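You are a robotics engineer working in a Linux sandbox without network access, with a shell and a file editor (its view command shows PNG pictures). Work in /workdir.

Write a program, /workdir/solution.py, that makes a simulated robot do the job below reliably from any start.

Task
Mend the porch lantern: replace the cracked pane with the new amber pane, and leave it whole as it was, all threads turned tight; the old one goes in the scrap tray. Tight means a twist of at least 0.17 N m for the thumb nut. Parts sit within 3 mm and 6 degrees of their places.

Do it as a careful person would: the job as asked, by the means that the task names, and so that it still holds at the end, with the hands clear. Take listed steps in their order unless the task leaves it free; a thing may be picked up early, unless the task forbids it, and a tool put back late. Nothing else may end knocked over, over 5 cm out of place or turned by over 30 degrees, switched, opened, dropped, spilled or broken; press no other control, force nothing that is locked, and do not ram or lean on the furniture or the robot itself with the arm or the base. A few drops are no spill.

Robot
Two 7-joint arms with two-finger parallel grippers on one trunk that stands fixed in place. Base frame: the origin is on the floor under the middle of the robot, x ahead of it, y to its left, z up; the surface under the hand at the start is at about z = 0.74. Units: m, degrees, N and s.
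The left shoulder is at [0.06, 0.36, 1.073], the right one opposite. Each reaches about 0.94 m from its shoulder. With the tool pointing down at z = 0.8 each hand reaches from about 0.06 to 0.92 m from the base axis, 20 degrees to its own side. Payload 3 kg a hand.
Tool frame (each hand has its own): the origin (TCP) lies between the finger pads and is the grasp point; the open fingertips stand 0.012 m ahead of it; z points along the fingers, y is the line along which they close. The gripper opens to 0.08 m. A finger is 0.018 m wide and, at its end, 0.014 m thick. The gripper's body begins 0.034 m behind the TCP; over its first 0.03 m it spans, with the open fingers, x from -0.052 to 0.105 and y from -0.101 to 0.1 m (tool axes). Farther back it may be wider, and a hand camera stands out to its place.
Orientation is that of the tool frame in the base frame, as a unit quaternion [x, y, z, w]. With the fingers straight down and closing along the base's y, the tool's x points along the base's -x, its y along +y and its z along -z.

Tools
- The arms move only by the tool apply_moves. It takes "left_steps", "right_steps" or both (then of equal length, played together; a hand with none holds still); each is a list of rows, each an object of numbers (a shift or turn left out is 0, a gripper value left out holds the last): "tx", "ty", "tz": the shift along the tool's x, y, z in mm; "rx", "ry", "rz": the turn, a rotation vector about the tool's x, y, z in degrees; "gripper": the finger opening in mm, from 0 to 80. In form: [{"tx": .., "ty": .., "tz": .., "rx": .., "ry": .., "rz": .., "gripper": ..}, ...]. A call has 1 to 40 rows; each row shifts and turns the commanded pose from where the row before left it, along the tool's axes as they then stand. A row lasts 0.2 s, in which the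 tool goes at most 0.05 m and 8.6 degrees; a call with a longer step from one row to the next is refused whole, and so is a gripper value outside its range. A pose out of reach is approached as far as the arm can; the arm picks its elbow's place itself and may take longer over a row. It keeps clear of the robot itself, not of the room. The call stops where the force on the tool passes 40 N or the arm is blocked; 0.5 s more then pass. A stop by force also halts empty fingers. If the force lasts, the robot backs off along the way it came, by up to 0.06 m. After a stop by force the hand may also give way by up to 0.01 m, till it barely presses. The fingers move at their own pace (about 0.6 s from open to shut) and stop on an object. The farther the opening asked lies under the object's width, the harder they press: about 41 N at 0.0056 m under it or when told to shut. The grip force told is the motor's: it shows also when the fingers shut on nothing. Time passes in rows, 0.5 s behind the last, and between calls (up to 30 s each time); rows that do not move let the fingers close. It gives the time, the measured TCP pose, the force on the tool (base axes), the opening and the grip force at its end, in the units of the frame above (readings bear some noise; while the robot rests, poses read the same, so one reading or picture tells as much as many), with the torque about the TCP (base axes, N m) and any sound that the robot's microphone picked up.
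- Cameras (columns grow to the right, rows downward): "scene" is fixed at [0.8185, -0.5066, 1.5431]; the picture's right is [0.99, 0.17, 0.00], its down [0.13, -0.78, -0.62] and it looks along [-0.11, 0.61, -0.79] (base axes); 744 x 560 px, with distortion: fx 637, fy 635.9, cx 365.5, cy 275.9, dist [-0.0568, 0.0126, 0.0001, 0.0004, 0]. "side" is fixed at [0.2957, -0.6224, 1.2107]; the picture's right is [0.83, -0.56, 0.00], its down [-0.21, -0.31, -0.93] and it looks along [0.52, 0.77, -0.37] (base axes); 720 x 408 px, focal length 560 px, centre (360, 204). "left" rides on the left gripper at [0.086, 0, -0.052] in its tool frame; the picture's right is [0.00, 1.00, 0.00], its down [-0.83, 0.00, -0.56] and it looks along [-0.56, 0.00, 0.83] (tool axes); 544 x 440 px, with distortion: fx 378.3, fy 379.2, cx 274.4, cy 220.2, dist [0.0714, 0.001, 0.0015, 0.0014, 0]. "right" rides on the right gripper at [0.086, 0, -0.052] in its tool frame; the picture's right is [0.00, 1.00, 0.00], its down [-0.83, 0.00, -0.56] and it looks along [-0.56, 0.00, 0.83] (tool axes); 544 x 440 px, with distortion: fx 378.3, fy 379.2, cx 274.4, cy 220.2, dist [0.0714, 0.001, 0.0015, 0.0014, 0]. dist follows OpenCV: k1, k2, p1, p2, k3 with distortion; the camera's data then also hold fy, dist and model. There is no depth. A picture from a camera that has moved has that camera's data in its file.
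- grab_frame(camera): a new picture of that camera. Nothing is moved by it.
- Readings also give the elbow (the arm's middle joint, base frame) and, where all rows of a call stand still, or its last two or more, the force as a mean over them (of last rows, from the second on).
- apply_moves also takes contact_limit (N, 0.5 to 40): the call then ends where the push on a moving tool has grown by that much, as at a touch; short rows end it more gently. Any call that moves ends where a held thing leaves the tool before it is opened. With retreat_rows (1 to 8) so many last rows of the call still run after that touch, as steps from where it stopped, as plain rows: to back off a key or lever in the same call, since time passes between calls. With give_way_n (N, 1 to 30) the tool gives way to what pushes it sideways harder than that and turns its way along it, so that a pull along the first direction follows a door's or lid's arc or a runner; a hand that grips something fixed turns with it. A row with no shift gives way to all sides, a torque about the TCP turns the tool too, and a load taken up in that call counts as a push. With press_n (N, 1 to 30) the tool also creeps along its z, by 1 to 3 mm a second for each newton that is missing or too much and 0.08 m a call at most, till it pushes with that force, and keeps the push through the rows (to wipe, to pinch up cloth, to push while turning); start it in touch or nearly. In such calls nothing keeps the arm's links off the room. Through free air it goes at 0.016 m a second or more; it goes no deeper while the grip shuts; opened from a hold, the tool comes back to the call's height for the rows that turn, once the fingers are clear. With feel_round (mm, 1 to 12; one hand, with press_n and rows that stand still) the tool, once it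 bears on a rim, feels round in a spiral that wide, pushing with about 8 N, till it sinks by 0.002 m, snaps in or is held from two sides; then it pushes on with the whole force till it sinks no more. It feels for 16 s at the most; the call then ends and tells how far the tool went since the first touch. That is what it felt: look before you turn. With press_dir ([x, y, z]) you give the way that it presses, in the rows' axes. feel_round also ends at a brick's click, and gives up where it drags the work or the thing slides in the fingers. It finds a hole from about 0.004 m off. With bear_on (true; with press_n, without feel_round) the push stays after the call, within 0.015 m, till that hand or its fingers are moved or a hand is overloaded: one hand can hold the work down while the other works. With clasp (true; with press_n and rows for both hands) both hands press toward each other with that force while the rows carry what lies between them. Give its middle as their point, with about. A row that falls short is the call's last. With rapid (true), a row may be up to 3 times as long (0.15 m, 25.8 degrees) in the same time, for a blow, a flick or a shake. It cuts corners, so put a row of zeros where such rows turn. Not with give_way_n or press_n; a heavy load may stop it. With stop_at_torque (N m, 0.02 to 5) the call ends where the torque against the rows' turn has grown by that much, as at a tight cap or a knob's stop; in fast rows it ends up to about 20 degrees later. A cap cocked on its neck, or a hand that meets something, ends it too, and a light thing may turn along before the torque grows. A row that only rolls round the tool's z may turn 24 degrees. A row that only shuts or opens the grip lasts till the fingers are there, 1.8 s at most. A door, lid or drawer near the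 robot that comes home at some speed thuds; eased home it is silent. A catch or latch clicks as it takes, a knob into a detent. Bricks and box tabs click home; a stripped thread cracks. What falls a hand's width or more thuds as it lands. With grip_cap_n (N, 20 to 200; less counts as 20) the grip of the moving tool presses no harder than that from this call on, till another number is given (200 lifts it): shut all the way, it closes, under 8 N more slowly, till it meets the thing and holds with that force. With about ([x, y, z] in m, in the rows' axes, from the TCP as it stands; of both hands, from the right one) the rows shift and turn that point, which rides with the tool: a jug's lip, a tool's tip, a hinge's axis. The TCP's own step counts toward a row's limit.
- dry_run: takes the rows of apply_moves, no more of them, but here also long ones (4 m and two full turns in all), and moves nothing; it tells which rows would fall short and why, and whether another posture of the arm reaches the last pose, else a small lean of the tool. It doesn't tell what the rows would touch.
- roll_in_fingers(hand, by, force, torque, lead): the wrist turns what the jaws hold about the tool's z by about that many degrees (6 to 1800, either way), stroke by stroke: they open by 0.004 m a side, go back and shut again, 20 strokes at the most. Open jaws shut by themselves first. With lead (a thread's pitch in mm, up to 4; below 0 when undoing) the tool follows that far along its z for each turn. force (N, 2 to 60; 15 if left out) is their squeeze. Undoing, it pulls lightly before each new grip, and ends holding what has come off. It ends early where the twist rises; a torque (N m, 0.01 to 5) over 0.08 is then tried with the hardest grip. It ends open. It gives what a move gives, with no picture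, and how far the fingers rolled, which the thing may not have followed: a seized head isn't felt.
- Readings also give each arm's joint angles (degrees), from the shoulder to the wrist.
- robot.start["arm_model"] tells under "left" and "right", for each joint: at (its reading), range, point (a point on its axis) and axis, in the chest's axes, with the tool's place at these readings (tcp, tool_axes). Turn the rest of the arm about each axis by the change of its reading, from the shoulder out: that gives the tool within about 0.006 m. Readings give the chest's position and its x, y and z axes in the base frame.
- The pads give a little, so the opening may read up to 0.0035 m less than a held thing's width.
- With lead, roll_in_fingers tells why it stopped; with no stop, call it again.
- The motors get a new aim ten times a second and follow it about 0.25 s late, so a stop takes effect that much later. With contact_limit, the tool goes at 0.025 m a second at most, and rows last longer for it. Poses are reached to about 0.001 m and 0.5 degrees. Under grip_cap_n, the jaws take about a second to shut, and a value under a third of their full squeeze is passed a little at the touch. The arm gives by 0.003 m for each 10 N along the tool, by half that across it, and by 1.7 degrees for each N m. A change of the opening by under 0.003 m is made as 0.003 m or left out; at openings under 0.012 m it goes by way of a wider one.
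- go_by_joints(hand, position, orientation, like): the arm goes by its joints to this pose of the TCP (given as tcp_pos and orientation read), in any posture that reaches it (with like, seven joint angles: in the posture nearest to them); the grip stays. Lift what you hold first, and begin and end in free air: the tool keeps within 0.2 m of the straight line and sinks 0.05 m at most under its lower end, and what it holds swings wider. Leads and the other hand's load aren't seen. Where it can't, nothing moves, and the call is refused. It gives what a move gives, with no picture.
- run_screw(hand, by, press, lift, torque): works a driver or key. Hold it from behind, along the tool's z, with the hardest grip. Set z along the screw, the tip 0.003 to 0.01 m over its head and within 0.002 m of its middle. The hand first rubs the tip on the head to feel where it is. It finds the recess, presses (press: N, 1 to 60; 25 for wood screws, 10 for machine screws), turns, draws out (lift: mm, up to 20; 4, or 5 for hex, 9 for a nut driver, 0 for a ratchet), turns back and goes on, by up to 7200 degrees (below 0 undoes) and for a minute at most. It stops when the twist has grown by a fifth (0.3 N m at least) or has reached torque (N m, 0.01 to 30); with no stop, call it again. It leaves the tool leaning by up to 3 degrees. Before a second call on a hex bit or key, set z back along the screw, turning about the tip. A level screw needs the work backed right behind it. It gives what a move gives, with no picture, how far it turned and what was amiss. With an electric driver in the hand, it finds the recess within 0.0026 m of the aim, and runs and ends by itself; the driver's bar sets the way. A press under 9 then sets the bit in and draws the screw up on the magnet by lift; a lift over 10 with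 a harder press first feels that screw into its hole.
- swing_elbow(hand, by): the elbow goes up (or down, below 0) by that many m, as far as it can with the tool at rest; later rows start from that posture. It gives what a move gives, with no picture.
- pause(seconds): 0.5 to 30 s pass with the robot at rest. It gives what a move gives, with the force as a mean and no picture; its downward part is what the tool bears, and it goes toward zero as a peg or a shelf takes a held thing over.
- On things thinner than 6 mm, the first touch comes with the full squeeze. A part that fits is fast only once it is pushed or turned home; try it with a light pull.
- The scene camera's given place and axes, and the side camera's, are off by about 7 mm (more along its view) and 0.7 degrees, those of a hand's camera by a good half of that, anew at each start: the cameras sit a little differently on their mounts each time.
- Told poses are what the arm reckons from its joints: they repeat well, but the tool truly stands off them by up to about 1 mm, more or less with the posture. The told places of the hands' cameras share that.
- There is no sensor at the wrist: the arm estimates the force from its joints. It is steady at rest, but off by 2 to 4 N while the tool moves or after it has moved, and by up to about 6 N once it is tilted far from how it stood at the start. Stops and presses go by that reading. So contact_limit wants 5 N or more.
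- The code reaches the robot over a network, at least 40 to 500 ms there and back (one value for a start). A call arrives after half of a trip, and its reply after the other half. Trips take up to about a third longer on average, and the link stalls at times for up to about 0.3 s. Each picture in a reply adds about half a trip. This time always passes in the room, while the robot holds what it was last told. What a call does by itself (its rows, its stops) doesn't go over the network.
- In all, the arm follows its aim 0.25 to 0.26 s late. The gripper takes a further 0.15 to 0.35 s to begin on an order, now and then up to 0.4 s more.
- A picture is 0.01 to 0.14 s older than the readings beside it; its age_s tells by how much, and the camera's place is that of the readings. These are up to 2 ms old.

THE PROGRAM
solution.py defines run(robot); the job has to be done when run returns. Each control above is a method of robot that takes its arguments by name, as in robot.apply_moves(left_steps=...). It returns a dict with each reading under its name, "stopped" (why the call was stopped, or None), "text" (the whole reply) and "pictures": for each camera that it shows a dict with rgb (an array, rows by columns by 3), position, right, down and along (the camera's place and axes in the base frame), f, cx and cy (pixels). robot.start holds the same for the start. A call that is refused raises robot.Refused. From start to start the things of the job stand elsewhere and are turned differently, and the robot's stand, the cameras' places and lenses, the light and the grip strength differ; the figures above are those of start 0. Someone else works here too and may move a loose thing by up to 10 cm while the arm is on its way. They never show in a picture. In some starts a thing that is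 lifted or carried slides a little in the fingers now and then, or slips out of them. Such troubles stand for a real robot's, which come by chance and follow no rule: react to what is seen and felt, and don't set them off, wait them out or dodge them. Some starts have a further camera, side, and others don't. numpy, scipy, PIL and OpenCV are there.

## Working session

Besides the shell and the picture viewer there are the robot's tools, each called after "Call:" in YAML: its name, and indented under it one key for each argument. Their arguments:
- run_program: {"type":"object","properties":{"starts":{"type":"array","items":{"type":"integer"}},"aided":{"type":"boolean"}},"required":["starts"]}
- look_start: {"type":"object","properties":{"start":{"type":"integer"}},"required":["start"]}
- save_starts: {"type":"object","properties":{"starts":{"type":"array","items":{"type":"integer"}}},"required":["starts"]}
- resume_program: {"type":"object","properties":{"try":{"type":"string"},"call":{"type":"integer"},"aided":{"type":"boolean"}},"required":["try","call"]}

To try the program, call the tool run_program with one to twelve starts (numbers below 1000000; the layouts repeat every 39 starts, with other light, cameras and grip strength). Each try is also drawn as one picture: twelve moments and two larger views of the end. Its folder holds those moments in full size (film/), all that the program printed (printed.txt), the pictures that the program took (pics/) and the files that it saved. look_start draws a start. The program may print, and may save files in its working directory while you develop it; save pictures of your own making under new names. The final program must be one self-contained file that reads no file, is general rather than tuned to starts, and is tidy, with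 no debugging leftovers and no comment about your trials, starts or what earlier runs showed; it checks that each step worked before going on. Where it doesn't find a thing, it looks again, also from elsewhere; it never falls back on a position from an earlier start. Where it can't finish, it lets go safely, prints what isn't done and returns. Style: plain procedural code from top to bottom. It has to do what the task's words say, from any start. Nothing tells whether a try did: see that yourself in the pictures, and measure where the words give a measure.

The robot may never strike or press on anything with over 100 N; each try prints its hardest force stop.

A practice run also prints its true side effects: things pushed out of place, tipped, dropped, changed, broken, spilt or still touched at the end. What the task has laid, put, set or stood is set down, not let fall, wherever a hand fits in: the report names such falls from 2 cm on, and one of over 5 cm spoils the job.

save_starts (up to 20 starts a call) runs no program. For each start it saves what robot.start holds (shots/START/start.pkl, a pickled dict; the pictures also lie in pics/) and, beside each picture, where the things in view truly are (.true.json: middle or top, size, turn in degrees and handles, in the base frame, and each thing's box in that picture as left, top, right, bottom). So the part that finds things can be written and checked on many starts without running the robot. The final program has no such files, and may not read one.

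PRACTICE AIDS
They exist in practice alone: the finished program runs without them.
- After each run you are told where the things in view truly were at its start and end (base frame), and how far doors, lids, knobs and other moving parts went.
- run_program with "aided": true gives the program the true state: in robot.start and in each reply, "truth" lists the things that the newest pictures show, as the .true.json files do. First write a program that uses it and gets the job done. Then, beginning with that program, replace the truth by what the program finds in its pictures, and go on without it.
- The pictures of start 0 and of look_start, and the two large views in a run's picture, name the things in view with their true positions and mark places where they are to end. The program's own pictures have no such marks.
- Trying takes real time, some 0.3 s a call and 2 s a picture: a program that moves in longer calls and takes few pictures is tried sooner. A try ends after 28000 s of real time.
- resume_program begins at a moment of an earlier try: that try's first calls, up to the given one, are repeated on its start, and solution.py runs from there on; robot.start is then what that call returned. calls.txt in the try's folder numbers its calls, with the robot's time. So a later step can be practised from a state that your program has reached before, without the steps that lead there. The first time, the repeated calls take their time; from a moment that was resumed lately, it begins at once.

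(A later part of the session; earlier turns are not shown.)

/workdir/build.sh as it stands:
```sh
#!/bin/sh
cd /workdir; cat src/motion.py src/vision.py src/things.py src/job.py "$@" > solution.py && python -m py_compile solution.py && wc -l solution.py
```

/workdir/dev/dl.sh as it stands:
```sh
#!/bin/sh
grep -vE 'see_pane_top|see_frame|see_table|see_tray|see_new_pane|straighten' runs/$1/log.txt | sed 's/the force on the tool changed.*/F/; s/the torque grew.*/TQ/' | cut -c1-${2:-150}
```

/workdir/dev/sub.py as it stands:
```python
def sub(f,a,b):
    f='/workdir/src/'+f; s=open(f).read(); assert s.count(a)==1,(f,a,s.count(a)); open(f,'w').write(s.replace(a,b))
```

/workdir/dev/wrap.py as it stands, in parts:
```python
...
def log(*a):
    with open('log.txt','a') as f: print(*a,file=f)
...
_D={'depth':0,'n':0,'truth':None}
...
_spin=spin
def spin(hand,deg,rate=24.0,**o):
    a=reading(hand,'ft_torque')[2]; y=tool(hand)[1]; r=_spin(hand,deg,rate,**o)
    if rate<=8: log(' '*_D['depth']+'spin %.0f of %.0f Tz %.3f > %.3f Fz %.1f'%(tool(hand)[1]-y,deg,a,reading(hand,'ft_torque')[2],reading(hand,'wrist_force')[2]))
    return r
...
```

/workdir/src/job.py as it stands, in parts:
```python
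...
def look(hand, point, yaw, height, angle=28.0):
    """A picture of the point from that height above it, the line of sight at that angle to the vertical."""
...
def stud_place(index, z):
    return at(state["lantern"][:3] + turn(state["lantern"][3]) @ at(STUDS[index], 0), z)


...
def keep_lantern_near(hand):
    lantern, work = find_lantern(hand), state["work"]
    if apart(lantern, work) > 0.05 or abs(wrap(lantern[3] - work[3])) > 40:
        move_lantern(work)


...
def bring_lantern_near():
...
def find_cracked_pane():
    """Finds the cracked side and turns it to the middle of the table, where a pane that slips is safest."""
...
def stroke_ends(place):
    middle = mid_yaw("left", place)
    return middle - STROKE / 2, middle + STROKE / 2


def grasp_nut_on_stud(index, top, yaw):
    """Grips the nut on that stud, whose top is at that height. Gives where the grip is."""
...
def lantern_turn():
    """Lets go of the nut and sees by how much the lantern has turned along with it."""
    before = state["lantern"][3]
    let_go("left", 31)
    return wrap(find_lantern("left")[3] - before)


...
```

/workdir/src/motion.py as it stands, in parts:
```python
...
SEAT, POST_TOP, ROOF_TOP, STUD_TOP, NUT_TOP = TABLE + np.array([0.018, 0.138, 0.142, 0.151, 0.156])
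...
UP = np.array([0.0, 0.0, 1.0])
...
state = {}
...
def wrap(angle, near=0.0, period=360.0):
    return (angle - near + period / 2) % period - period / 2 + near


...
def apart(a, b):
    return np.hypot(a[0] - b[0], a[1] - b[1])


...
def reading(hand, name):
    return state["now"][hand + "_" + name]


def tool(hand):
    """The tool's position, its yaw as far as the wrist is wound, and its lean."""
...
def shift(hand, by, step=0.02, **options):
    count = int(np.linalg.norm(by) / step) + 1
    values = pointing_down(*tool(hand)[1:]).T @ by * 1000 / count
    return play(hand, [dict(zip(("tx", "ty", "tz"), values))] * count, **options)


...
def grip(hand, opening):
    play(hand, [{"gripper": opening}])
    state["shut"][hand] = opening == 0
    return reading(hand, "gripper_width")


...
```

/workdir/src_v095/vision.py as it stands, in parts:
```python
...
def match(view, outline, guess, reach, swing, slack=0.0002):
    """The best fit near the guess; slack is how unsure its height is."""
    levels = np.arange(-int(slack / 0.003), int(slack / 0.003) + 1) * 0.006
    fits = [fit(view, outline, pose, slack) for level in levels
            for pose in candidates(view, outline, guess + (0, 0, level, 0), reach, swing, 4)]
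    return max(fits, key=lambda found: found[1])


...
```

```bash
cd /workdir && for r in 099_start232 096_start221 096_start222; do echo == $r; sh dev/dl.sh $r 110 | awk '/> tighten/,/^ tighten #/' | grep -E 'spin|lantern_turn #|TQ|tighten' | sed 's/^ *//' | tr '\n' ';' | sed 's/> tighten/\n> tighten/g'; echo; done; ls dev | tr '\n' ' '
```

```text
== 099_start232

> tighten t1002 1;lantern_turn #112 -0.2014;spin -45 of -45 Tz -0.010 > 0.050 Fz 7.1;spin -20 of -20 Tz 0.050 > -0.120 Fz 7.2;lantern_turn #114 -0.01971;! t1127 l [0.3999 0.0688 0.9020] y-43 w0.0228 TQ;spin -12 of -45 Tz -0.160 > -0.060 Fz -0.2;spin -20 of -20 Tz -0.060 > -0.110 Fz 0.0;lantern_turn #116 0.1246;! t1146 l [0.3997 0.0680 0.9013] y-42 w0.0217 TQ;spin -11 of -45 Tz 0.090 > 0.100 Fz -1.4;spin -20 of -20 Tz 0.100 > 0.170 Fz -1.2;lantern_turn #118 -20.81;tighten #119 True;
> tighten t1218 0;! t1254 l [0.4533 -0.0549 0.9019] y-144 w0.0217 TQ;lantern_turn #128 -2.114;! t1321 l [0.4533 -0.0557 0.9025] y-49 w0.0213 TQ;spin -11 of -45 Tz -0.160 > 0.010 Fz 0.2;spin -20 of -20 Tz 0.010 > 0.070 Fz -0.8;lantern_turn #130 -0.06738;spin -45 of -45 Tz -0.040 > 0.000 Fz 6.0;spin -20 of -20 Tz 0.000 > -0.030 Fz 5.9;lantern_turn #132 -0.2305;! t1367 l [0.4538 -0.0563 0.9008] y-59 w0.0217 TQ;spin -22 of -45 Tz -0.160 > -0.120 Fz -1.9;spin -20 of -20 Tz -0.120 > 0.070 Fz -0.6;lantern_turn #134 -8.572;tighten #135 True;
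== 096_start221

> tighten t924 1;lantern_turn #93 0.09261;! t1027 l [0.3993 0.0202 0.9012] y-48 w0.0216 TQ;spin -13 of -45 Tz -0.070 > 0.020 Fz -0.5;spin -20 of -20 Tz 0.020 > -0.100 Fz -1.9;lantern_turn #95 -0.4082;spin -45 of -45 Tz 0.000 > -0.010 Fz 8.3;spin -20 of -20 Tz -0.010 > 0.070 Fz 8.0;lantern_turn #97 -0.06228;! t1074 l [0.4000 0.0202 0.9011] y-54 w0.0216 TQ;spin -18 of -45 Tz -0.010 > -0.030 Fz 0.5;spin -19 of -20 Tz -0.030 > 0.040 Fz -1.5;lantern_turn #99 -10.89;tighten #100 True;
> tighten t1166 0;lantern_turn #109 -1.198;spin -45 of -45 Tz -0.110 > -0.100 Fz 6.3;spin -20 of -20 Tz -0.100 > -0.020 Fz 6.0;lantern_turn #111 0.1824;! t1299 l [0.4740 -0.0832 0.9012] y-70 w0.0216 TQ;spin -32 of -45 Tz -0.100 > -0.010 Fz 0.0;spin -20 of -20 Tz -0.010 > 0.260 Fz 0.1;lantern_turn #113 -4.92;! t1320 l [0.4743 -0.0839 0.9011] y-47 w0.0216 TQ;spin -9 of -45 Tz -0.150 > 0.000 Fz -1.2;spin -20 of -20 Tz 0.000 > -0.050 Fz 0.5;lantern_turn #115 -17.05;tighten #116 True;
== 096_start222

> tighten t806 1;lantern_turn #86 -2.407;spin -45 of -45 Tz -0.010 > -0.060 Fz 9.9;spin -20 of -20 Tz -0.060 > -0.080 Fz 9.9;lantern_turn #88 -0.02145;! t932 l [0.4505 -0.0047 0.9011] y-49 w0.0217 TQ;spin -15 of -45 Tz -0.030 > 0.120 Fz 1.9;spin -20 of -20 Tz 0.120 > 0.020 Fz 1.6;lantern_turn #90 -0.1085;! t956 l [0.4504 -0.0045 0.9020] y-67 w0.022 TQ;spin -33 of -45 Tz -0.120 > -0.060 Fz 0.9;spin -19 of -20 Tz -0.060 > 0.050 Fz 0.6;lantern_turn #92 -15.61;tighten #93 True;
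> tighten t1048 0;! t1115 l [0.5151 -0.1145 0.9003] y-120 w0.0232 TQ;! t1126 l [0.5153 -0.1136 0.9002] y-155 w0.0217 TQ;lantern_turn #102 -3.01;spin -45 of -45 Tz -0.160 > 0.000 Fz 6.8;spin -20 of -20 Tz 0.000 > -0.050 Fz 8.9;lantern_turn #104 -0.06491;spin -44 of -45 Tz -0.090 > -0.070 Fz 5.2;spin -20 of -20 Tz -0.070 > 0.120 Fz 4.9;lantern_turn #106 -0.5639;! t1200 l [0.5150 -0.1179 0.9010] y-44 w0.0217 TQ;spin -7 of -45 Tz 0.030 > 0.160 Fz 2.2;spin -20 of -20 Tz 0.160 > -0.010 Fz 2.7;lantern_turn #108 -20.8;tighten #109 True;
aid1.py aid2.py aidlib.py arm.py base.py col.py dl.sh drop.sh e1.py e2.py e3.py e4.py e5.py e6.py e7.py e8.py e9.py ev.sh h_test.py inject.py inject2.py job_aided.py lg.sh mkdrop.sh motion_aided.py mounts.pkl np_stat.py nut_fp.py orth.py pk.py res.py slot_err.py sub.py t_carry.py t_drop.py t_edge.py t_flip.py t_nut.py t_slip.py t_tight.py t_wide.py tile.py tip_view.py truthsee.py v_pane.py vis0.py vt.py wrap.py 
```

```bash
cd /workdir && cat dev/t_tight.py; grep -l "t_tight\|def probe\|breakaway" runs/*/solution.py 2>/dev/null | head; ls -t dev/t_tight.py -l
```

```text
def rel(index):
    look('left', state['lantern'], 0, 0.2)
    T=_D['truth']; n=min([t for t in T if t['name']=='thumb nut'],key=lambda t:apart(t['centre'],stud_place(index,0))); r=[t for t in T if t['name']=='lantern roof'][0]
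    return wrap(n['yaw']-r['yaw'])
def tight_test():
    bring_lantern_near(); find_cracked_pane()
    _rn=run_nut; _g=grasp_nut_on_stud
    out=[]
    for k in range(4):
        index=k%2
        keep_lantern_near('left')
        start = stroke_ends(stud_place(index, 0))[0]
        for rate in (4,8,24):
            _g(index, NUT_TOP, start); shift("left", -0.003 * UP); spin("left", 100+17*k, rate)
            t=lantern_turn()
            if t<30: break
        a=rel(index)
        globals()['run_nut']=lambda *a:None
        globals()['grasp_nut_on_stud']=lambda i,top,yaw:_g(i,NUT_TOP,yaw)
        ok=tighten(index)
        out.append('loosened(rate %d, lantern %.0f) to %.0f, tightened %s to %.0f'%(rate,t,a,ok,rel(index)))
    print('\n'.join(out))
def run(robot):
    state.clear()
    state.update(robot=robot, now=robot.start, mounts={}, shut={"left": False, "right": False}, working=None,
                 lantern=np.array([0.72, 0.05, POST_TOP, 0.0]), roofed=True, screwed=[True, True], parked=[])
    tight_test()
-rw-r--r-- 1 agent agent 1258 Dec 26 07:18 dev/t_tight.py
```

```bash
cd /workdir && cp -r src src_v099 && cat > dev/t_twist.py <<'E'

def twist_test():
    bring_lantern_near(); find_cracked_pane()
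    robot=state['robot']
    for index in (0,1):
        keep_lantern_near('left')
        start=stroke_ends(stud_place(index,0))[1]
        grasp_nut_on_stud(index,NUT_TOP,start-90)
        a=[]
        for _ in range(8):
            _spin('left',-4,2); a.append(reading('left','ft_torque')[2])
        fz=reading('left','wrist_force')[2]
        grip('left',40); b=[]
        for _ in range(8):
            _spin('left',-4,2); b.append(reading('left','ft_torque')[2])
        print(index,'loaded',np.round(a,2),'free',np.round(b,2),'diff %.2f'%(np.mean(a[3:])-np.mean(b)),'Fz',fz,'turn %.0f'%lantern_turn())
        for tq in (0.17,0.25,0.35):
            keep_lantern_near('left')
            start=stroke_ends(stud_place(index,0))[1]
            grasp_nut_on_stud(index,NUT_TOP,start-90)
            r=state['now']=robot.roll_in_fingers(hand='left',by=24,force=40,torque=tq,lead=1)
            txt=' '.join(l for l in r['text'].split('\n') if 'roll' in l or 'twist' in l)
            print('  roll',tq,txt[-170:],'turn %.0f'%lantern_turn())
def run(robot):
    state.clear()
    state.update(robot=robot, now=robot.start, mounts={}, shut={"left": False, "right": False}, working=None,
                 lantern=np.array([0.72, 0.05, POST_TOP, 0.0]), roofed=True, screwed=[True, True], parked=[])
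    twist_test()
E
./build.sh dev/t_twist.py dev/wrap.py
```

```text
1751 solution.py
```

Call:
run_program:
  starts: [232,221]
  aided: true

```text
start 232: the program ran to its end; ended at 480 s after 315 calls; force stops 0; side effects: lantern frame was pushed out of place; picture: runs/100_start232/film.png
truly, at the start (base frame, m): amber pane middle [0.728, 0.198, 0.807], turned 19.0 degrees; amber pane middle [0.678, -0.001, 0.817], turned 0.0 degrees; amber pane middle [0.678, 0.091, 0.817], turned -180.0 degrees; lantern roof middle [0.678, 0.045, 0.905], turned -90.0 degrees; thumb nut middle [0.632, 0.091, 0.889], turned -90.0 degrees; thumb nut middle [0.724, -0.001, 0.889], turned -90.0 degrees; cracked pane middle [0.632, 0.045, 0.817], turned -90.0 degrees; scrap tray top [0.708, -0.19, 0.744], turned -90.0 degrees; pine blank middle [0.698, 0.333, 0.749], turned 0.0 degrees; scrap tray middle [0.708, -0.19, 0.752], turned -90.0 degrees; aluminum fence middle [0.698, 0.417, 0.766], turned 0.0 degrees; stop peg middle [0.658, 0.468, 0.767], turned -90.0 degrees; pane stand middle [0.727, 0.201, 0.755], turned 19.0 degrees; lantern frame middle [0.678, 0.045, 0.815], turned -90.0 degrees; peg holder middle [0.698, 0.44, 0.75], turned -90.0 degrees; star knob middle [0.57, 0.545, 0.752], turned 90.0 degrees
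truly, at the end (base frame, m): amber pane middle [0.728, 0.198, 0.807], turned 19.0 degrees; amber pane middle [0.391, 0.025, 0.817], turned -98.0 degrees; amber pane middle [0.43, -0.027, 0.817], turned -8.0 degrees; lantern roof middle [0.436, 0.018, 0.905], turned 82.0 degrees; thumb nut middle [0.475, -0.034, 0.889], turned 55.0 degrees; thumb nut middle [0.397, 0.071, 0.889], turned 57.0 degrees; cracked pane middle [0.482, 0.012, 0.817], turned 82.0 degrees; scrap tray top [0.708, -0.19, 0.744], turned -90.0 degrees; lantern frame middle [0.436, 0.018, 0.815], turned 82.0 degrees; pane stand middle [0.727, 0.201, 0.755], turned 19.0 degrees; scrap tray middle [0.708, -0.19, 0.752], turned -90.0 degrees
0 loaded [0.03 0.11 0.25 0.21 0.18 0.23 0.14 0.04] free [0.01 0.02 0.   0.09 0.03 0.02 0.02 0.11] diff 0.12 Fz 0.2 turn -7
  roll 0.17 fingers rolled: 0.0 stopped: the twist at the wrist rose to the torque asked for turn -10
  roll 0.25 fingers rolled: 24.0 turn -23
  roll 0.35 fingers rolled: 24.0 turn -7
1 loaded [ 0.12 -0.03 -0.01  0.03  0.19  0.16  0.1   0.09] free [ 0.02  0.04  0.02 -0.02 -0.03 -0.02  0.03  0.1 ] diff 0.10 Fz 0.1 turn -8
  roll 0.17 fingers rolled: 1.0 stopped: the twist at the wrist rose to the torque asked for turn -15
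  roll 0.25 fingers rolled: 24.0 turn -20
  roll 0.35 fingers rolled: 24.0 turn -8
clock 480.1 pics 66 cpu 44

start 221: the program ran to its end; ended at 483 s after 281 calls; force stops 0; side effects: lantern frame was pushed out of place; picture: runs/100_start221/film.png
truly, at the start (base frame, m): amber pane middle [0.711, 0.171, 0.807], turned 23.0 degrees; amber pane middle [0.678, -0.051, 0.817], turned 0.0 degrees; amber pane middle [0.678, 0.041, 0.817], turned -180.0 degrees; lantern roof middle [0.678, -0.005, 0.905], turned -90.0 degrees; thumb nut middle [0.632, 0.041, 0.889], turned -90.0 degrees; thumb nut middle [0.724, -0.051, 0.889], turned -90.0 degrees; cracked pane middle [0.632, -0.005, 0.817], turned -90.0 degrees; scrap tray top [0.708, -0.24, 0.744], turned -90.0 degrees; aluminum fence middle [0.698, 0.367, 0.766], turned 0.0 degrees; pine blank middle [0.698, 0.283, 0.749], turned 0.0 degrees; stop peg middle [0.658, 0.418, 0.767], turned -90.0 degrees; pane stand middle [0.71, 0.174, 0.755], turned 23.0 degrees; peg holder middle [0.698, 0.39, 0.75], turned -90.0 degrees; stop peg middle [0.738, 0.418, 0.767], turned -90.0 degrees; star knob middle [0.57, 0.495, 0.752], turned 90.0 degrees; lantern frame middle [0.678, -0.005, 0.815], turned -90.0 degrees
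truly, at the end (base frame, m): amber pane middle [0.711, 0.171, 0.807], turned 23.0 degrees; amber pane middle [0.391, -0.08, 0.817], turned -31.0 degrees; lantern roof middle [0.415, -0.041, 0.905], turned 59.0 degrees; thumb nut middle [0.431, -0.104, 0.889], turned 31.0 degrees; thumb nut middle [0.4, 0.022, 0.889], turned 37.0 degrees; cracked pane middle [0.454, -0.065, 0.817], turned 59.0 degrees; scrap tray top [0.708, -0.24, 0.744], turned -90.0 degrees; lantern frame middle [0.415, -0.041, 0.815], turned 59.0 degrees; pane stand middle [0.71, 0.174, 0.755], turned 23.0 degrees; scrap tray middle [0.708, -0.24, 0.752], turned -90.0 degrees
0 loaded [0.07 0.01 0.   0.07 0.16 0.25 0.14 0.29] free [-0.01 -0.16  0.03 -0.21 -0.16 -0.07 -0.17 -0.1 ] diff 0.29 Fz -0.1 turn -6
  roll 0.17 fingers rolled: 14.0 stopped: the twist at the wrist rose to the torque asked for turn -9
  roll 0.25 fingers rolled: 24.0 turn -17
  roll 0.35 fingers rolled: 24.0 turn -22
1 loaded [ 0.06  0.06  0.08  0.18  0.09 -0.06  0.04 -0.08] free [-0.08  0.   -0.08 -0.23 -0.04 -0.02 -0.14 -0.07] diff 0.12 Fz -2.8 turn -10
  roll 0.17 fingers rolled: 13.0 stopped: the twist at the wrist rose to the torque asked for turn -0
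  roll 0.25 fingers rolled: 24.0 turn -7
  roll 0.35 fingers rolled: 24.0 turn -14
clock 482.8 pics 61 cpu 42
```

```bash
cd /workdir && grep -l "loosened(rate" runs/*/printed.txt | head; cat $(grep -l "loosened(rate" runs/*/printed.txt) | head -20; echo; grep -h -o -i "sound.*" runs/*/log.txt runs/*/printed.txt 2>/dev/null | sort | uniq -c | sort -rn | head; for v in src_v019 src_v029 src_v040 src_v051; do echo "--- $v"; awk '/^def tighten/,/^def put_nuts_on/' $v/job.py | head -24; done 2>/dev/null | cut -c1-150 | head -60
```

```text
--- src_v019
def tighten(index):
    """Screws the nut down till the lantern turns along with it or the fingers keep slipping, both past the twist asked for."""
    start, stops = stroke_ends(stud_place(index, 0))[1], 0
    run_nut(grasp_nut_on_stud(index, NUT_TOP + 0.0058, start), -(THREAD - 90 - 120))
    lantern_turn()
    for _ in range(16):
        grasp_nut_on_stud(index, NUT_TOP, start - 90)
        shift("left", -0.003 * UP)
        stops += spin("left", -45, 3, stop_at_torque=0.22)
        spin("left", -20, 2)
        if lantern_turn() < -8 or stops > 7:
            top = at(stud_place(index, 0), NUT_TOP, 0)
            nut = see_nut(look("left", top, -90, 0.12), top, 0.0029)
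            return nut is not None and nut[2] < NUT_TOP + 0.0015
    return False


def put_nuts_on():
--- src_v029
def tighten(index):
    """Screws the nut down till the lantern turns along with it or the fingers keep slipping, both past the twist asked for."""
    start, stops = stroke_ends(stud_place(index, 0))[1], 0
    run_nut(grasp_nut_on_stud(index, NUT_TOP + 0.0058, start), -(THREAD - 90 - 120))
    lantern_turn()
    for _ in range(16):
        grasp_nut_on_stud(index, NUT_TOP, start - 90)
        shift("left", -0.003 * UP)
        stops += spin("left", -45, 3, stop_at_torque=0.22)
        spin("left", -20, 2)
        if lantern_turn() < -8 or stops > 7:
            top = at(stud_place(index, 0), NUT_TOP, 0)
            nut = see_nut(look("left", top, -90, 0.12), top, 0.0029)
            return nut is not None and nut[2] < NUT_TOP + 0.0015
    return False


def put_nuts_on():
--- src_v040
def tighten(index):
    """Screws the nut down till the lantern turns along with it or the fingers keep slipping, both past the twist asked for."""
    start, stops = stroke_ends(stud_place(index, 0))[1], 0
    run_nut(grasp_nut_on_stud(index, NUT_TOP + 0.0058, start), -(THREAD - 90 - 120))
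    lantern_turn()
    for _ in range(16):
        grasp_nut_on_stud(index, NUT_TOP, start - 90)
        shift("left", -0.003 * UP)
        stops += spin("left", -45, 3, stop_at_torque=0.22)
        spin("left", -20, 2)
        if lantern_turn() < -8 or stops > 7:
            top = at(stud_place(index, 0), NUT_TOP, 0)
            nut = see_nut(look("left", top, -90, 0.12), top, 0.0029)
            return nut is not None and nut[2] < NUT_TOP + 0.0015
    return False


def put_nuts_on():
--- src_v051
def tighten(index):
    """Screws the nut down till the lantern turns along with it or the fingers keep slipping, both past the twist asked for."""
```

```bash
cd /workdir && grep -l -i -E "torque|Tz|twist" runs/0[0-2]*/printed.txt | head -30 | tr '\n' ' '; python - <<'E'
import glob,re
import numpy as np
rows=[]
for d in sorted(glob.glob('runs/099_*')+glob.glob('runs/096_*')+glob.glob('runs/084_*')):
    L=open(d+'/log.txt').read().split('\n'); cur=None
    for l in L:
        s=l.strip()
        if s.startswith('> tighten'): cur=[]
        elif cur is not None and s.startswith('spin'):
            m=re.match(r'spin (\S+) of (\S+) Tz (\S+) > (\S+) Fz (\S+)',s); cur.append([float(x) for x in m.groups()])
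        elif cur is not None and s.startswith('lantern_turn #'): lt=float(s.split()[-1])
        elif cur is not None and s.startswith('tighten #'):
            a,b=cur[-2:]; rows.append([a[0],a[2],a[3],b[3],b[4],lt]); cur=None
r=np.array(rows); print(len(r))
for name,m in (('press kept',r[:,4]>3),('press lost',r[:,4]<=3)):
    print(name,m.sum(),'Tz before/at stop/at end',np.round(r[m,1:4].mean(0),2),'sd',np.round(r[m,1:4].std(0),2))
E
```

```text
72
press kept 6 Tz before/at stop/at end [0.26 0.23 0.31] sd [0.13 0.15 0.16]
press lost 66 Tz before/at stop/at end [ 0.09 -0.    0.16] sd [0.14 0.14 0.14]grep: runs/0[0-2]*/printed.txt: No such file or directory
```

```bash
cd /workdir && cat > dev/t_twist.py <<'E'

def rel(index):
    look('left', state['lantern'], 0, 0.2)
    T=_D['truth']; n=min([t for t in T if t['name']=='thumb nut'],key=lambda t:apart(t['centre'],stud_place(index,0))); r=[t for t in T if t['name']=='lantern roof'][0]
    return wrap(n['yaw']-r['yaw'])
def twist_test():
    bring_lantern_near(); find_cracked_pane()
    for index in (0,1):
        for press in (0,0.003,0.005,0.008)[:4-index]:
            keep_lantern_near('left')
            start=stroke_ends(stud_place(index,0))[1]
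            grasp_nut_on_stud(index,NUT_TOP,start-90)
            if press: shift('left',-press*UP)
            a=[]; snd=''
            for _ in range(10):
                _spin('left',-6,2); a.append(reading('left','ft_torque')[2])
                snd+=' '.join(l for l in state['now']['text'].split('\n') if 'sound' in l)
            fz=reading('left','wrist_force')[2]; z=tool('left')[0][2]
            grip('left',40); b=[]
            for _ in range(6):
                _spin('left',-6,2); b.append(reading('left','ft_torque')[2])
            t=lantern_turn()
            print(index,press,np.round((np.array(a)-np.mean(b))*100).astype(int),'free %.2f'%np.mean(b),'Fz',fz,'z %.4f'%z,'turn %.0f'%t,'rel',rel(index),snd)
def run(robot):
    state.clear()
    state.update(robot=robot, now=robot.start, mounts={}, shut={"left": False, "right": False}, working=None,
                 lantern=np.array([0.72, 0.05, POST_TOP, 0.0]), roofed=True, screwed=[True, True], parked=[])
    twist_test()
E
./build.sh dev/t_twist.py dev/wrap.py
```

```text
1751 solution.py
```

Call:
run_program:
  starts: [232,221]
  aided: true

```text
start 232: the program ran to its end; ended at 641 s after 458 calls; force stops 0; side effects: lantern frame was pushed out of place; picture: runs/101_start232/film.png
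truly, at the start (base frame, m): amber pane middle [0.728, 0.198, 0.807], turned 19.0 degrees; amber pane middle [0.678, -0.001, 0.817], turned 0.0 degrees; amber pane middle [0.678, 0.091, 0.817], turned -180.0 degrees; lantern roof middle [0.678, 0.045, 0.905], turned -90.0 degrees; thumb nut middle [0.632, 0.091, 0.889], turned -90.0 degrees; thumb nut middle [0.724, -0.001, 0.889], turned -90.0 degrees; cracked pane middle [0.632, 0.045, 0.817], turned -90.0 degrees; scrap tray top [0.708, -0.19, 0.744], turned -90.0 degrees; pine blank middle [0.698, 0.333, 0.749], turned 0.0 degrees; scrap tray middle [0.708, -0.19, 0.752], turned -90.0 degrees; aluminum fence middle [0.698, 0.417, 0.766], turned 0.0 degrees; stop peg middle [0.658, 0.468, 0.767], turned -90.0 degrees; pane stand middle [0.727, 0.201, 0.755], turned 19.0 degrees; lantern frame middle [0.678, 0.045, 0.815], turned -90.0 degrees; peg holder middle [0.698, 0.44, 0.75], turned -90.0 degrees; star knob middle [0.57, 0.545, 0.752], turned 90.0 degrees
truly, at the end (base frame, m): amber pane middle [0.728, 0.198, 0.807], turned 19.0 degrees; amber pane middle [0.393, -0.032, 0.817], turned -29.0 degrees; lantern roof middle [0.415, 0.008, 0.905], turned 60.0 degrees; thumb nut middle [0.432, -0.055, 0.889], turned 16.0 degrees; thumb nut middle [0.398, 0.071, 0.889], turned 24.0 degrees; cracked pane middle [0.455, -0.015, 0.817], turned 61.0 degrees; scrap tray top [0.708, -0.19, 0.744], turned -90.0 degrees; lantern frame middle [0.415, 0.008, 0.815], turned 60.0 degrees
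0 0 [12 16 12 12 16 22 26  8 10  8] free -0.03 Fz -1.0 z 0.9015 turn -33 rel -27.0 
0 0.003 [37 39 44 38 34 38 23 37 35 38] free -0.09 Fz 4.8 z 0.9020 turn -39 rel -39.0 
0 0.005 [23 18  0 -2 -4 25 35 20 21 34] free 0.01 Fz 4.2 z 0.8991 turn -26 rel -42.0 
0 0.008 [-21   4  28  27  24  25  32  13  40  20] free 0.03 Fz 9.7 z 0.8988 turn -41 rel -44.0 
1 0 [15 20 28 13 13 36 24 24 13 14] free -0.06 Fz -0.3 z 0.9025 turn -36 rel -26.0 
1 0.003 [ 8 28 34 24 24 20 37 38 26 19] free -0.01 Fz 5.5 z 0.9001 turn -41 rel -35.0 
1 0.005 [ 21   4 -15  -7  17  27  30  28  20  17] free -0.04 Fz 5.9 z 0.8989 turn -29 rel -36.0 
clock 641.0 pics 86 cpu 52

start 221: the program ran to its end; ended at 671 s after 442 calls; force stops 0; side effects: lantern frame was pushed out of place; picture: runs/101_start221/film.png
truly, at the start (base frame, m): amber pane middle [0.711, 0.171, 0.807], turned 23.0 degrees; amber pane middle [0.678, -0.051, 0.817], turned 0.0 degrees; amber pane middle [0.678, 0.041, 0.817], turned -180.0 degrees; lantern roof middle [0.678, -0.005, 0.905], turned -90.0 degrees; thumb nut middle [0.632, 0.041, 0.889], turned -90.0 degrees; thumb nut middle [0.724, -0.051, 0.889], turned -90.0 degrees; cracked pane middle [0.632, -0.005, 0.817], turned -90.0 degrees; scrap tray top [0.708, -0.24, 0.744], turned -90.0 degrees; aluminum fence middle [0.698, 0.367, 0.766], turned 0.0 degrees; pine blank middle [0.698, 0.283, 0.749], turned 0.0 degrees; stop peg middle [0.658, 0.418, 0.767], turned -90.0 degrees; pane stand middle [0.71, 0.174, 0.755], turned 23.0 degrees; peg holder middle [0.698, 0.39, 0.75], turned -90.0 degrees; stop peg middle [0.738, 0.418, 0.767], turned -90.0 degrees; star knob middle [0.57, 0.495, 0.752], turned 90.0 degrees; lantern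 frame middle [0.678, -0.005, 0.815], turned -90.0 degrees
truly, at the end (base frame, m): amber pane middle [0.711, 0.171, 0.807], turned 23.0 degrees; amber pane middle [0.325, -0.045, 0.817], turned -74.0 degrees; lantern roof middle [0.37, -0.033, 0.905], turned 15.0 degrees; thumb nut middle [0.338, -0.089, 0.889], turned -33.0 degrees; thumb nut middle [0.402, 0.024, 0.889], turned -24.0 degrees; cracked pane middle [0.382, -0.077, 0.817], turned 16.0 degrees; scrap tray top [0.708, -0.24, 0.744], turned -90.0 degrees; lantern frame middle [0.37, -0.033, 0.815], turned 15.0 degrees
0 0 [ 0 13 18 22  8 15 22  9  8  1] free -0.07 Fz -0.2 z 0.9015 turn -32 rel -27.0 
0 0.003 [32 39 26 33 28 20 20 19 19 19] free -0.09 Fz 5.5 z 0.9010 turn -45 rel -38.0 
0 0.005 [ 14  -6 -13   6  25   5  13   9  26   7] free 0.01 Fz 7.0 z 0.8989 turn -31 rel -40.0 
0 0.008 [-11  24  35  20  48  36  34  25  18  -4] free -0.03 Fz 15.2 z 0.9023 turn -9 rel -48.0 
1 0 [11 22 37 31  6 29 -1  8 14 15] free -0.08 Fz -0.2 z 0.9018 turn -36 rel -25.0 
1 0.003 [-4 16 36 24 26 26  1 20 31 31] free -0.09 Fz 3.4 z 0.9006 turn -36 rel -35.0 
1 0.005 [10 11 48 29 29 21 31 43 24 26] free -0.10 Fz 8.9 z 0.9000 turn -38 rel -39.0 
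clock 670.9 pics 78 cpu 47
```

```bash
cd /workdir && python - <<'E'
exec(open('dev/sub.py').read())
sub('job.py','''    """Screws the nut down till the lantern turns along with it or the fingers keep slipping, both past the twist asked for."""
    start, stops = stroke_ends(stud_place(index, 0))[1], 0
''','''    """Screws the nut down till two strokes have been firm: the lantern turns along, or the wrist feels a strong twist.

    The hand bears on the nut, since the lantern's own weight lets it turn at barely the twist asked for.
    """
    start, firm = stroke_ends(stud_place(index, 0))[1], 0
''')
sub('job.py','''        shift("left", -0.003 * UP)
        stops += spin("left", -45, 3, stop_at_torque=0.22)
        spin("left", -20, 2)
        if lantern_turn() < -8 or stops > 7:
''','''        shift("left", -0.0035 * UP)
        spin("left", -30 if firm else -50, 3)
        twist = reading("left", "ft_torque")[2]
        firm += lantern_turn() < -8 or twist > 0.33
        if firm == 2:
''')
E
cat > dev/t_twist.py <<'E'

def rel(index):
    look('left', state['lantern'], 0, 0.2)
    T=_D['truth']; n=min([t for t in T if t['name']=='thumb nut'],key=lambda t:apart(t['centre'],stud_place(index,0))); r=[t for t in T if t['name']=='lantern roof'][0]
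    return wrap(n['yaw']-r['yaw'])
def old_tighten(index):
    start, stops = stroke_ends(stud_place(index, 0))[1], 0
    for _ in range(16):
        grasp_nut_on_stud(index, NUT_TOP, start - 90)
        shift("left", -0.003 * UP)
        stops += spin("left", -45, 3, stop_at_torque=0.22)
        spin("left", -20, 2)
        if lantern_turn() < -8 or stops > 7: return True
def twist_test():
    bring_lantern_near(); find_cracked_pane()
    _g=grasp_nut_on_stud
    globals()['run_nut']=lambda *a:None
    globals()['grasp_nut_on_stud']=lambda i,top,yaw:_g(i,NUT_TOP,yaw) if top==NUT_TOP else None
    for k,(index,f) in enumerate(((0,old_tighten),(1,tighten),(0,tighten))):
        keep_lantern_near('left')
        start = stroke_ends(stud_place(index, 0))[0]
        for rate in (4,8,24):
            _g(index, NUT_TOP, start); shift("left", -0.003 * UP); spin("left", 50+13*k, rate)
            if lantern_turn()<20: break
        a=rel(index); y=state['lantern'][3]
        ok=f(index)
        print(f.__name__,index,'from %.0f to %.0f'%(a,rel(index)),ok,'lantern %.0f'%(state['lantern'][3]-y))
def run(robot):
    state.clear()
    state.update(robot=robot, now=robot.start, mounts={}, shut={"left": False, "right": False}, working=None,
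                 lantern=np.array([0.72, 0.05, POST_TOP, 0.0]), roofed=True, screwed=[True, True], parked=[])
    twist_test()
E
./build.sh dev/t_twist.py dev/wrap.py
```

```text
1759 solution.py
```

Call:
run_program:
  starts: [232,221,222,227]
  aided: true

```text
start 232: the program ran to its end; ended at 536 s after 340 calls; force stops 0; side effects: lantern frame was pushed out of place; picture: runs/102_start232/film.png
truly, at the start (base frame, m): amber pane middle [0.728, 0.198, 0.807], turned 19.0 degrees; amber pane middle [0.678, -0.001, 0.817], turned 0.0 degrees; amber pane middle [0.678, 0.091, 0.817], turned -180.0 degrees; lantern roof middle [0.678, 0.045, 0.905], turned -90.0 degrees; thumb nut middle [0.632, 0.091, 0.889], turned -90.0 degrees; thumb nut middle [0.724, -0.001, 0.889], turned -90.0 degrees; cracked pane middle [0.632, 0.045, 0.817], turned -90.0 degrees; scrap tray top [0.708, -0.19, 0.744], turned -90.0 degrees; pine blank middle [0.698, 0.333, 0.749], turned 0.0 degrees; scrap tray middle [0.708, -0.19, 0.752], turned -90.0 degrees; aluminum fence middle [0.698, 0.417, 0.766], turned 0.0 degrees; stop peg middle [0.658, 0.468, 0.767], turned -90.0 degrees; pane stand middle [0.727, 0.201, 0.755], turned 19.0 degrees; lantern frame middle [0.678, 0.045, 0.815], turned -90.0 degrees; peg holder middle [0.698, 0.44, 0.75], turned -90.0 degrees; star knob middle [0.57, 0.545, 0.752], turned 90.0 degrees
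truly, at the end (base frame, m): amber pane middle [0.728, 0.198, 0.807], turned 19.0 degrees; amber pane middle [0.461, 0.009, 0.817], turned -46.0 degrees; lantern roof middle [0.494, 0.042, 0.905], turned 44.0 degrees; thumb nut middle [0.493, -0.023, 0.889], turned 7.0 degrees; thumb nut middle [0.495, 0.107, 0.889], turned 7.0 degrees; cracked pane middle [0.527, 0.008, 0.817], turned 44.0 degrees; scrap tray top [0.708, -0.19, 0.744], turned -90.0 degrees; lantern frame middle [0.494, 0.042, 0.815], turned 44.0 degrees; pane stand middle [0.727, 0.201, 0.755], turned 19.0 degrees; scrap tray middle [0.708, -0.19, 0.752], turned -90.0 degrees
old_tighten 0 from 50 to -31 True lantern -20
tighten 1 from 62 to -37 True lantern -64
tighten 0 from 36 to -37 True lantern -56
clock 535.7 pics 78 cpu 53

start 221: the program ran to its end; ended at 574 s after 335 calls; force stops 0; side effects: lantern frame was pushed out of place; picture: runs/102_start221/film.png
truly, at the start (base frame, m): amber pane middle [0.711, 0.171, 0.807], turned 23.0 degrees; amber pane middle [0.678, -0.051, 0.817], turned 0.0 degrees; amber pane middle [0.678, 0.041, 0.817], turned -180.0 degrees; lantern roof middle [0.678, -0.005, 0.905], turned -90.0 degrees; thumb nut middle [0.632, 0.041, 0.889], turned -90.0 degrees; thumb nut middle [0.724, -0.051, 0.889], turned -90.0 degrees; cracked pane middle [0.632, -0.005, 0.817], turned -90.0 degrees; scrap tray top [0.708, -0.24, 0.744], turned -90.0 degrees; aluminum fence middle [0.698, 0.367, 0.766], turned 0.0 degrees; pine blank middle [0.698, 0.283, 0.749], turned 0.0 degrees; stop peg middle [0.658, 0.418, 0.767], turned -90.0 degrees; pane stand middle [0.71, 0.174, 0.755], turned 23.0 degrees; peg holder middle [0.698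, 0.39, 0.75], turned -90.0 degrees; stop peg middle [0.738, 0.418, 0.767], turned -90.0 degrees; star knob middle [0.57, 0.495, 0.752], turned 90.0 degrees; lantern frame middle [0.678, -0.005, 0.815], turned -90.0 degrees
truly, at the end (base frame, m): amber pane middle [0.711, 0.171, 0.807], turned 23.0 degrees; amber pane middle [0.465, -0.033, 0.817], turned -52.0 degrees; lantern roof middle [0.502, -0.005, 0.905], turned 38.0 degrees; thumb nut middle [0.494, -0.069, 0.889], turned 5.0 degrees; thumb nut middle [0.51, 0.06, 0.889], turned 0.0 degrees; cracked pane middle [0.531, -0.041, 0.817], turned 38.0 degrees; scrap tray top [0.708, -0.24, 0.744], turned -90.0 degrees; lantern frame middle [0.502, -0.005, 0.815], turned 38.0 degrees; pane stand middle [0.71, 0.174, 0.755], turned 23.0 degrees; scrap tray middle [0.708, -0.24, 0.752], turned -90.0 degrees
old_tighten 0 from 51 to -25 True lantern -16
tighten 1 from 53 to -37 True lantern -27
tighten 0 from 44 to -33 True lantern -52
clock 574.1 pics 75 cpu 52

start 222: the program ran to its end; ended at 658 s after 445 calls; force stops 0; side effects: lantern frame was pushed out of place; picture: runs/102_start222/film.png
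truly, at the start (base frame, m): amber pane middle [0.71, 0.124, 0.807], turned -14.0 degrees; amber pane middle [0.728, -0.101, 0.817], turned 0.0 degrees; amber pane middle [0.728, -0.009, 0.817], turned -180.0 degrees; lantern roof middle [0.728, -0.055, 0.905], turned -90.0 degrees; thumb nut middle [0.682, -0.009, 0.889], turned -90.0 degrees; thumb nut middle [0.774, -0.101, 0.889], turned -90.0 degrees; cracked pane middle [0.682, -0.055, 0.817], turned -90.0 degrees; scrap tray top [0.758, -0.29, 0.744], turned -90.0 degrees; pane stand middle [0.711, 0.127, 0.755], turned -14.0 degrees; pine blank middle [0.748, 0.233, 0.749], turned 0.0 degrees; aluminum fence middle [0.748, 0.317, 0.766], turned 0.0 degrees; stop peg middle [0.708, 0.368, 0.767], turned -90.0 degrees; lantern frame middle [0.728, -0.055, 0.815], turned -90.0 degrees; peg holder middle [0.748, 0.34, 0.75], turned -90.0 degrees; star knob middle [0.62, 0.445, 0.752], turned 90.0 degrees
truly, at the end (base frame, m): amber pane middle [0.71, 0.124, 0.807], turned -14.0 degrees; amber pane middle [0.52, 0.004, 0.817], turned -141.0 degrees; lantern roof middle [0.549, -0.031, 0.905], turned 39.0 degrees; thumb nut middle [0.542, -0.096, 0.889], turned 6.0 degrees; thumb nut middle [0.556, 0.033, 0.889], turned 6.0 degrees; cracked pane middle [0.578, -0.068, 0.817], turned 39.0 degrees; scrap tray top [0.758, -0.29, 0.744], turned -90.0 degrees; lantern frame middle [0.549, -0.031, 0.815], turned 39.0 degrees; pane stand middle [0.711, 0.127, 0.755], turned -14.0 degrees; pine blank middle [0.748, 0.233, 0.749], turned 0.0 degrees; scrap tray middle [0.758, -0.29, 0.752], turned -90.0 degrees
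old_tighten 0 from 51 to -28 True lantern -28
tighten 1 from 64 to -33 True lantern -63
tighten 0 from 45 to -33 True lantern -52
clock 658.1 pics 88 cpu 59

start 227: the program ran to its end; ended at 567 s after 364 calls; force stops 0; side effects: lantern frame was pushed out of place; picture: runs/102_start227/film.png
truly, at the start (base frame, m): amber pane middle [0.699, 0.286, 0.807], turned -31.0 degrees; amber pane middle [0.678, 0.099, 0.817], turned 0.0 degrees; amber pane middle [0.678, 0.191, 0.817], turned -180.0 degrees; lantern roof middle [0.678, 0.145, 0.905], turned -90.0 degrees; thumb nut middle [0.632, 0.191, 0.889], turned -90.0 degrees; thumb nut middle [0.724, 0.099, 0.889], turned -90.0 degrees; cracked pane middle [0.632, 0.145, 0.817], turned -90.0 degrees; scrap tray top [0.708, -0.09, 0.744], turned -90.0 degrees; scrap tray middle [0.708, -0.09, 0.752], turned -90.0 degrees; lantern leaflet middle [0.933, 0.001, 0.873], turned -87.0 degrees; lantern frame middle [0.678, 0.145, 0.815], turned -90.0 degrees
truly, at the end (base frame, m): amber pane middle [0.699, 0.286, 0.807], turned -31.0 degrees; amber pane middle [0.398, 0.095, 0.817], turned -87.0 degrees; lantern roof middle [0.445, 0.097, 0.905], turned 93.0 degrees; thumb nut middle [0.493, 0.054, 0.889], turned 58.0 degrees; thumb nut middle [0.396, 0.141, 0.889], turned 58.0 degrees; cracked pane middle [0.491, 0.1, 0.817], turned 93.0 degrees; scrap tray top [0.708, -0.09, 0.744], turned -90.0 degrees; lantern frame middle [0.445, 0.097, 0.815], turned 93.0 degrees; pane stand middle [0.701, 0.288, 0.755], turned -31.0 degrees; scrap tray middle [0.708, -0.09, 0.752], turned -90.0 degrees
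old_tighten 0 from 50 to -34 True lantern -32
tighten 1 from 63 to -35 True lantern -43
tighten 0 from 69 to -35 True lantern -44
clock 567.2 pics 81 cpu 58
```

```bash
cd /workdir && cp -r src src_v102 && ./build.sh dev/wrap.py
```

```text
1727 solution.py
```

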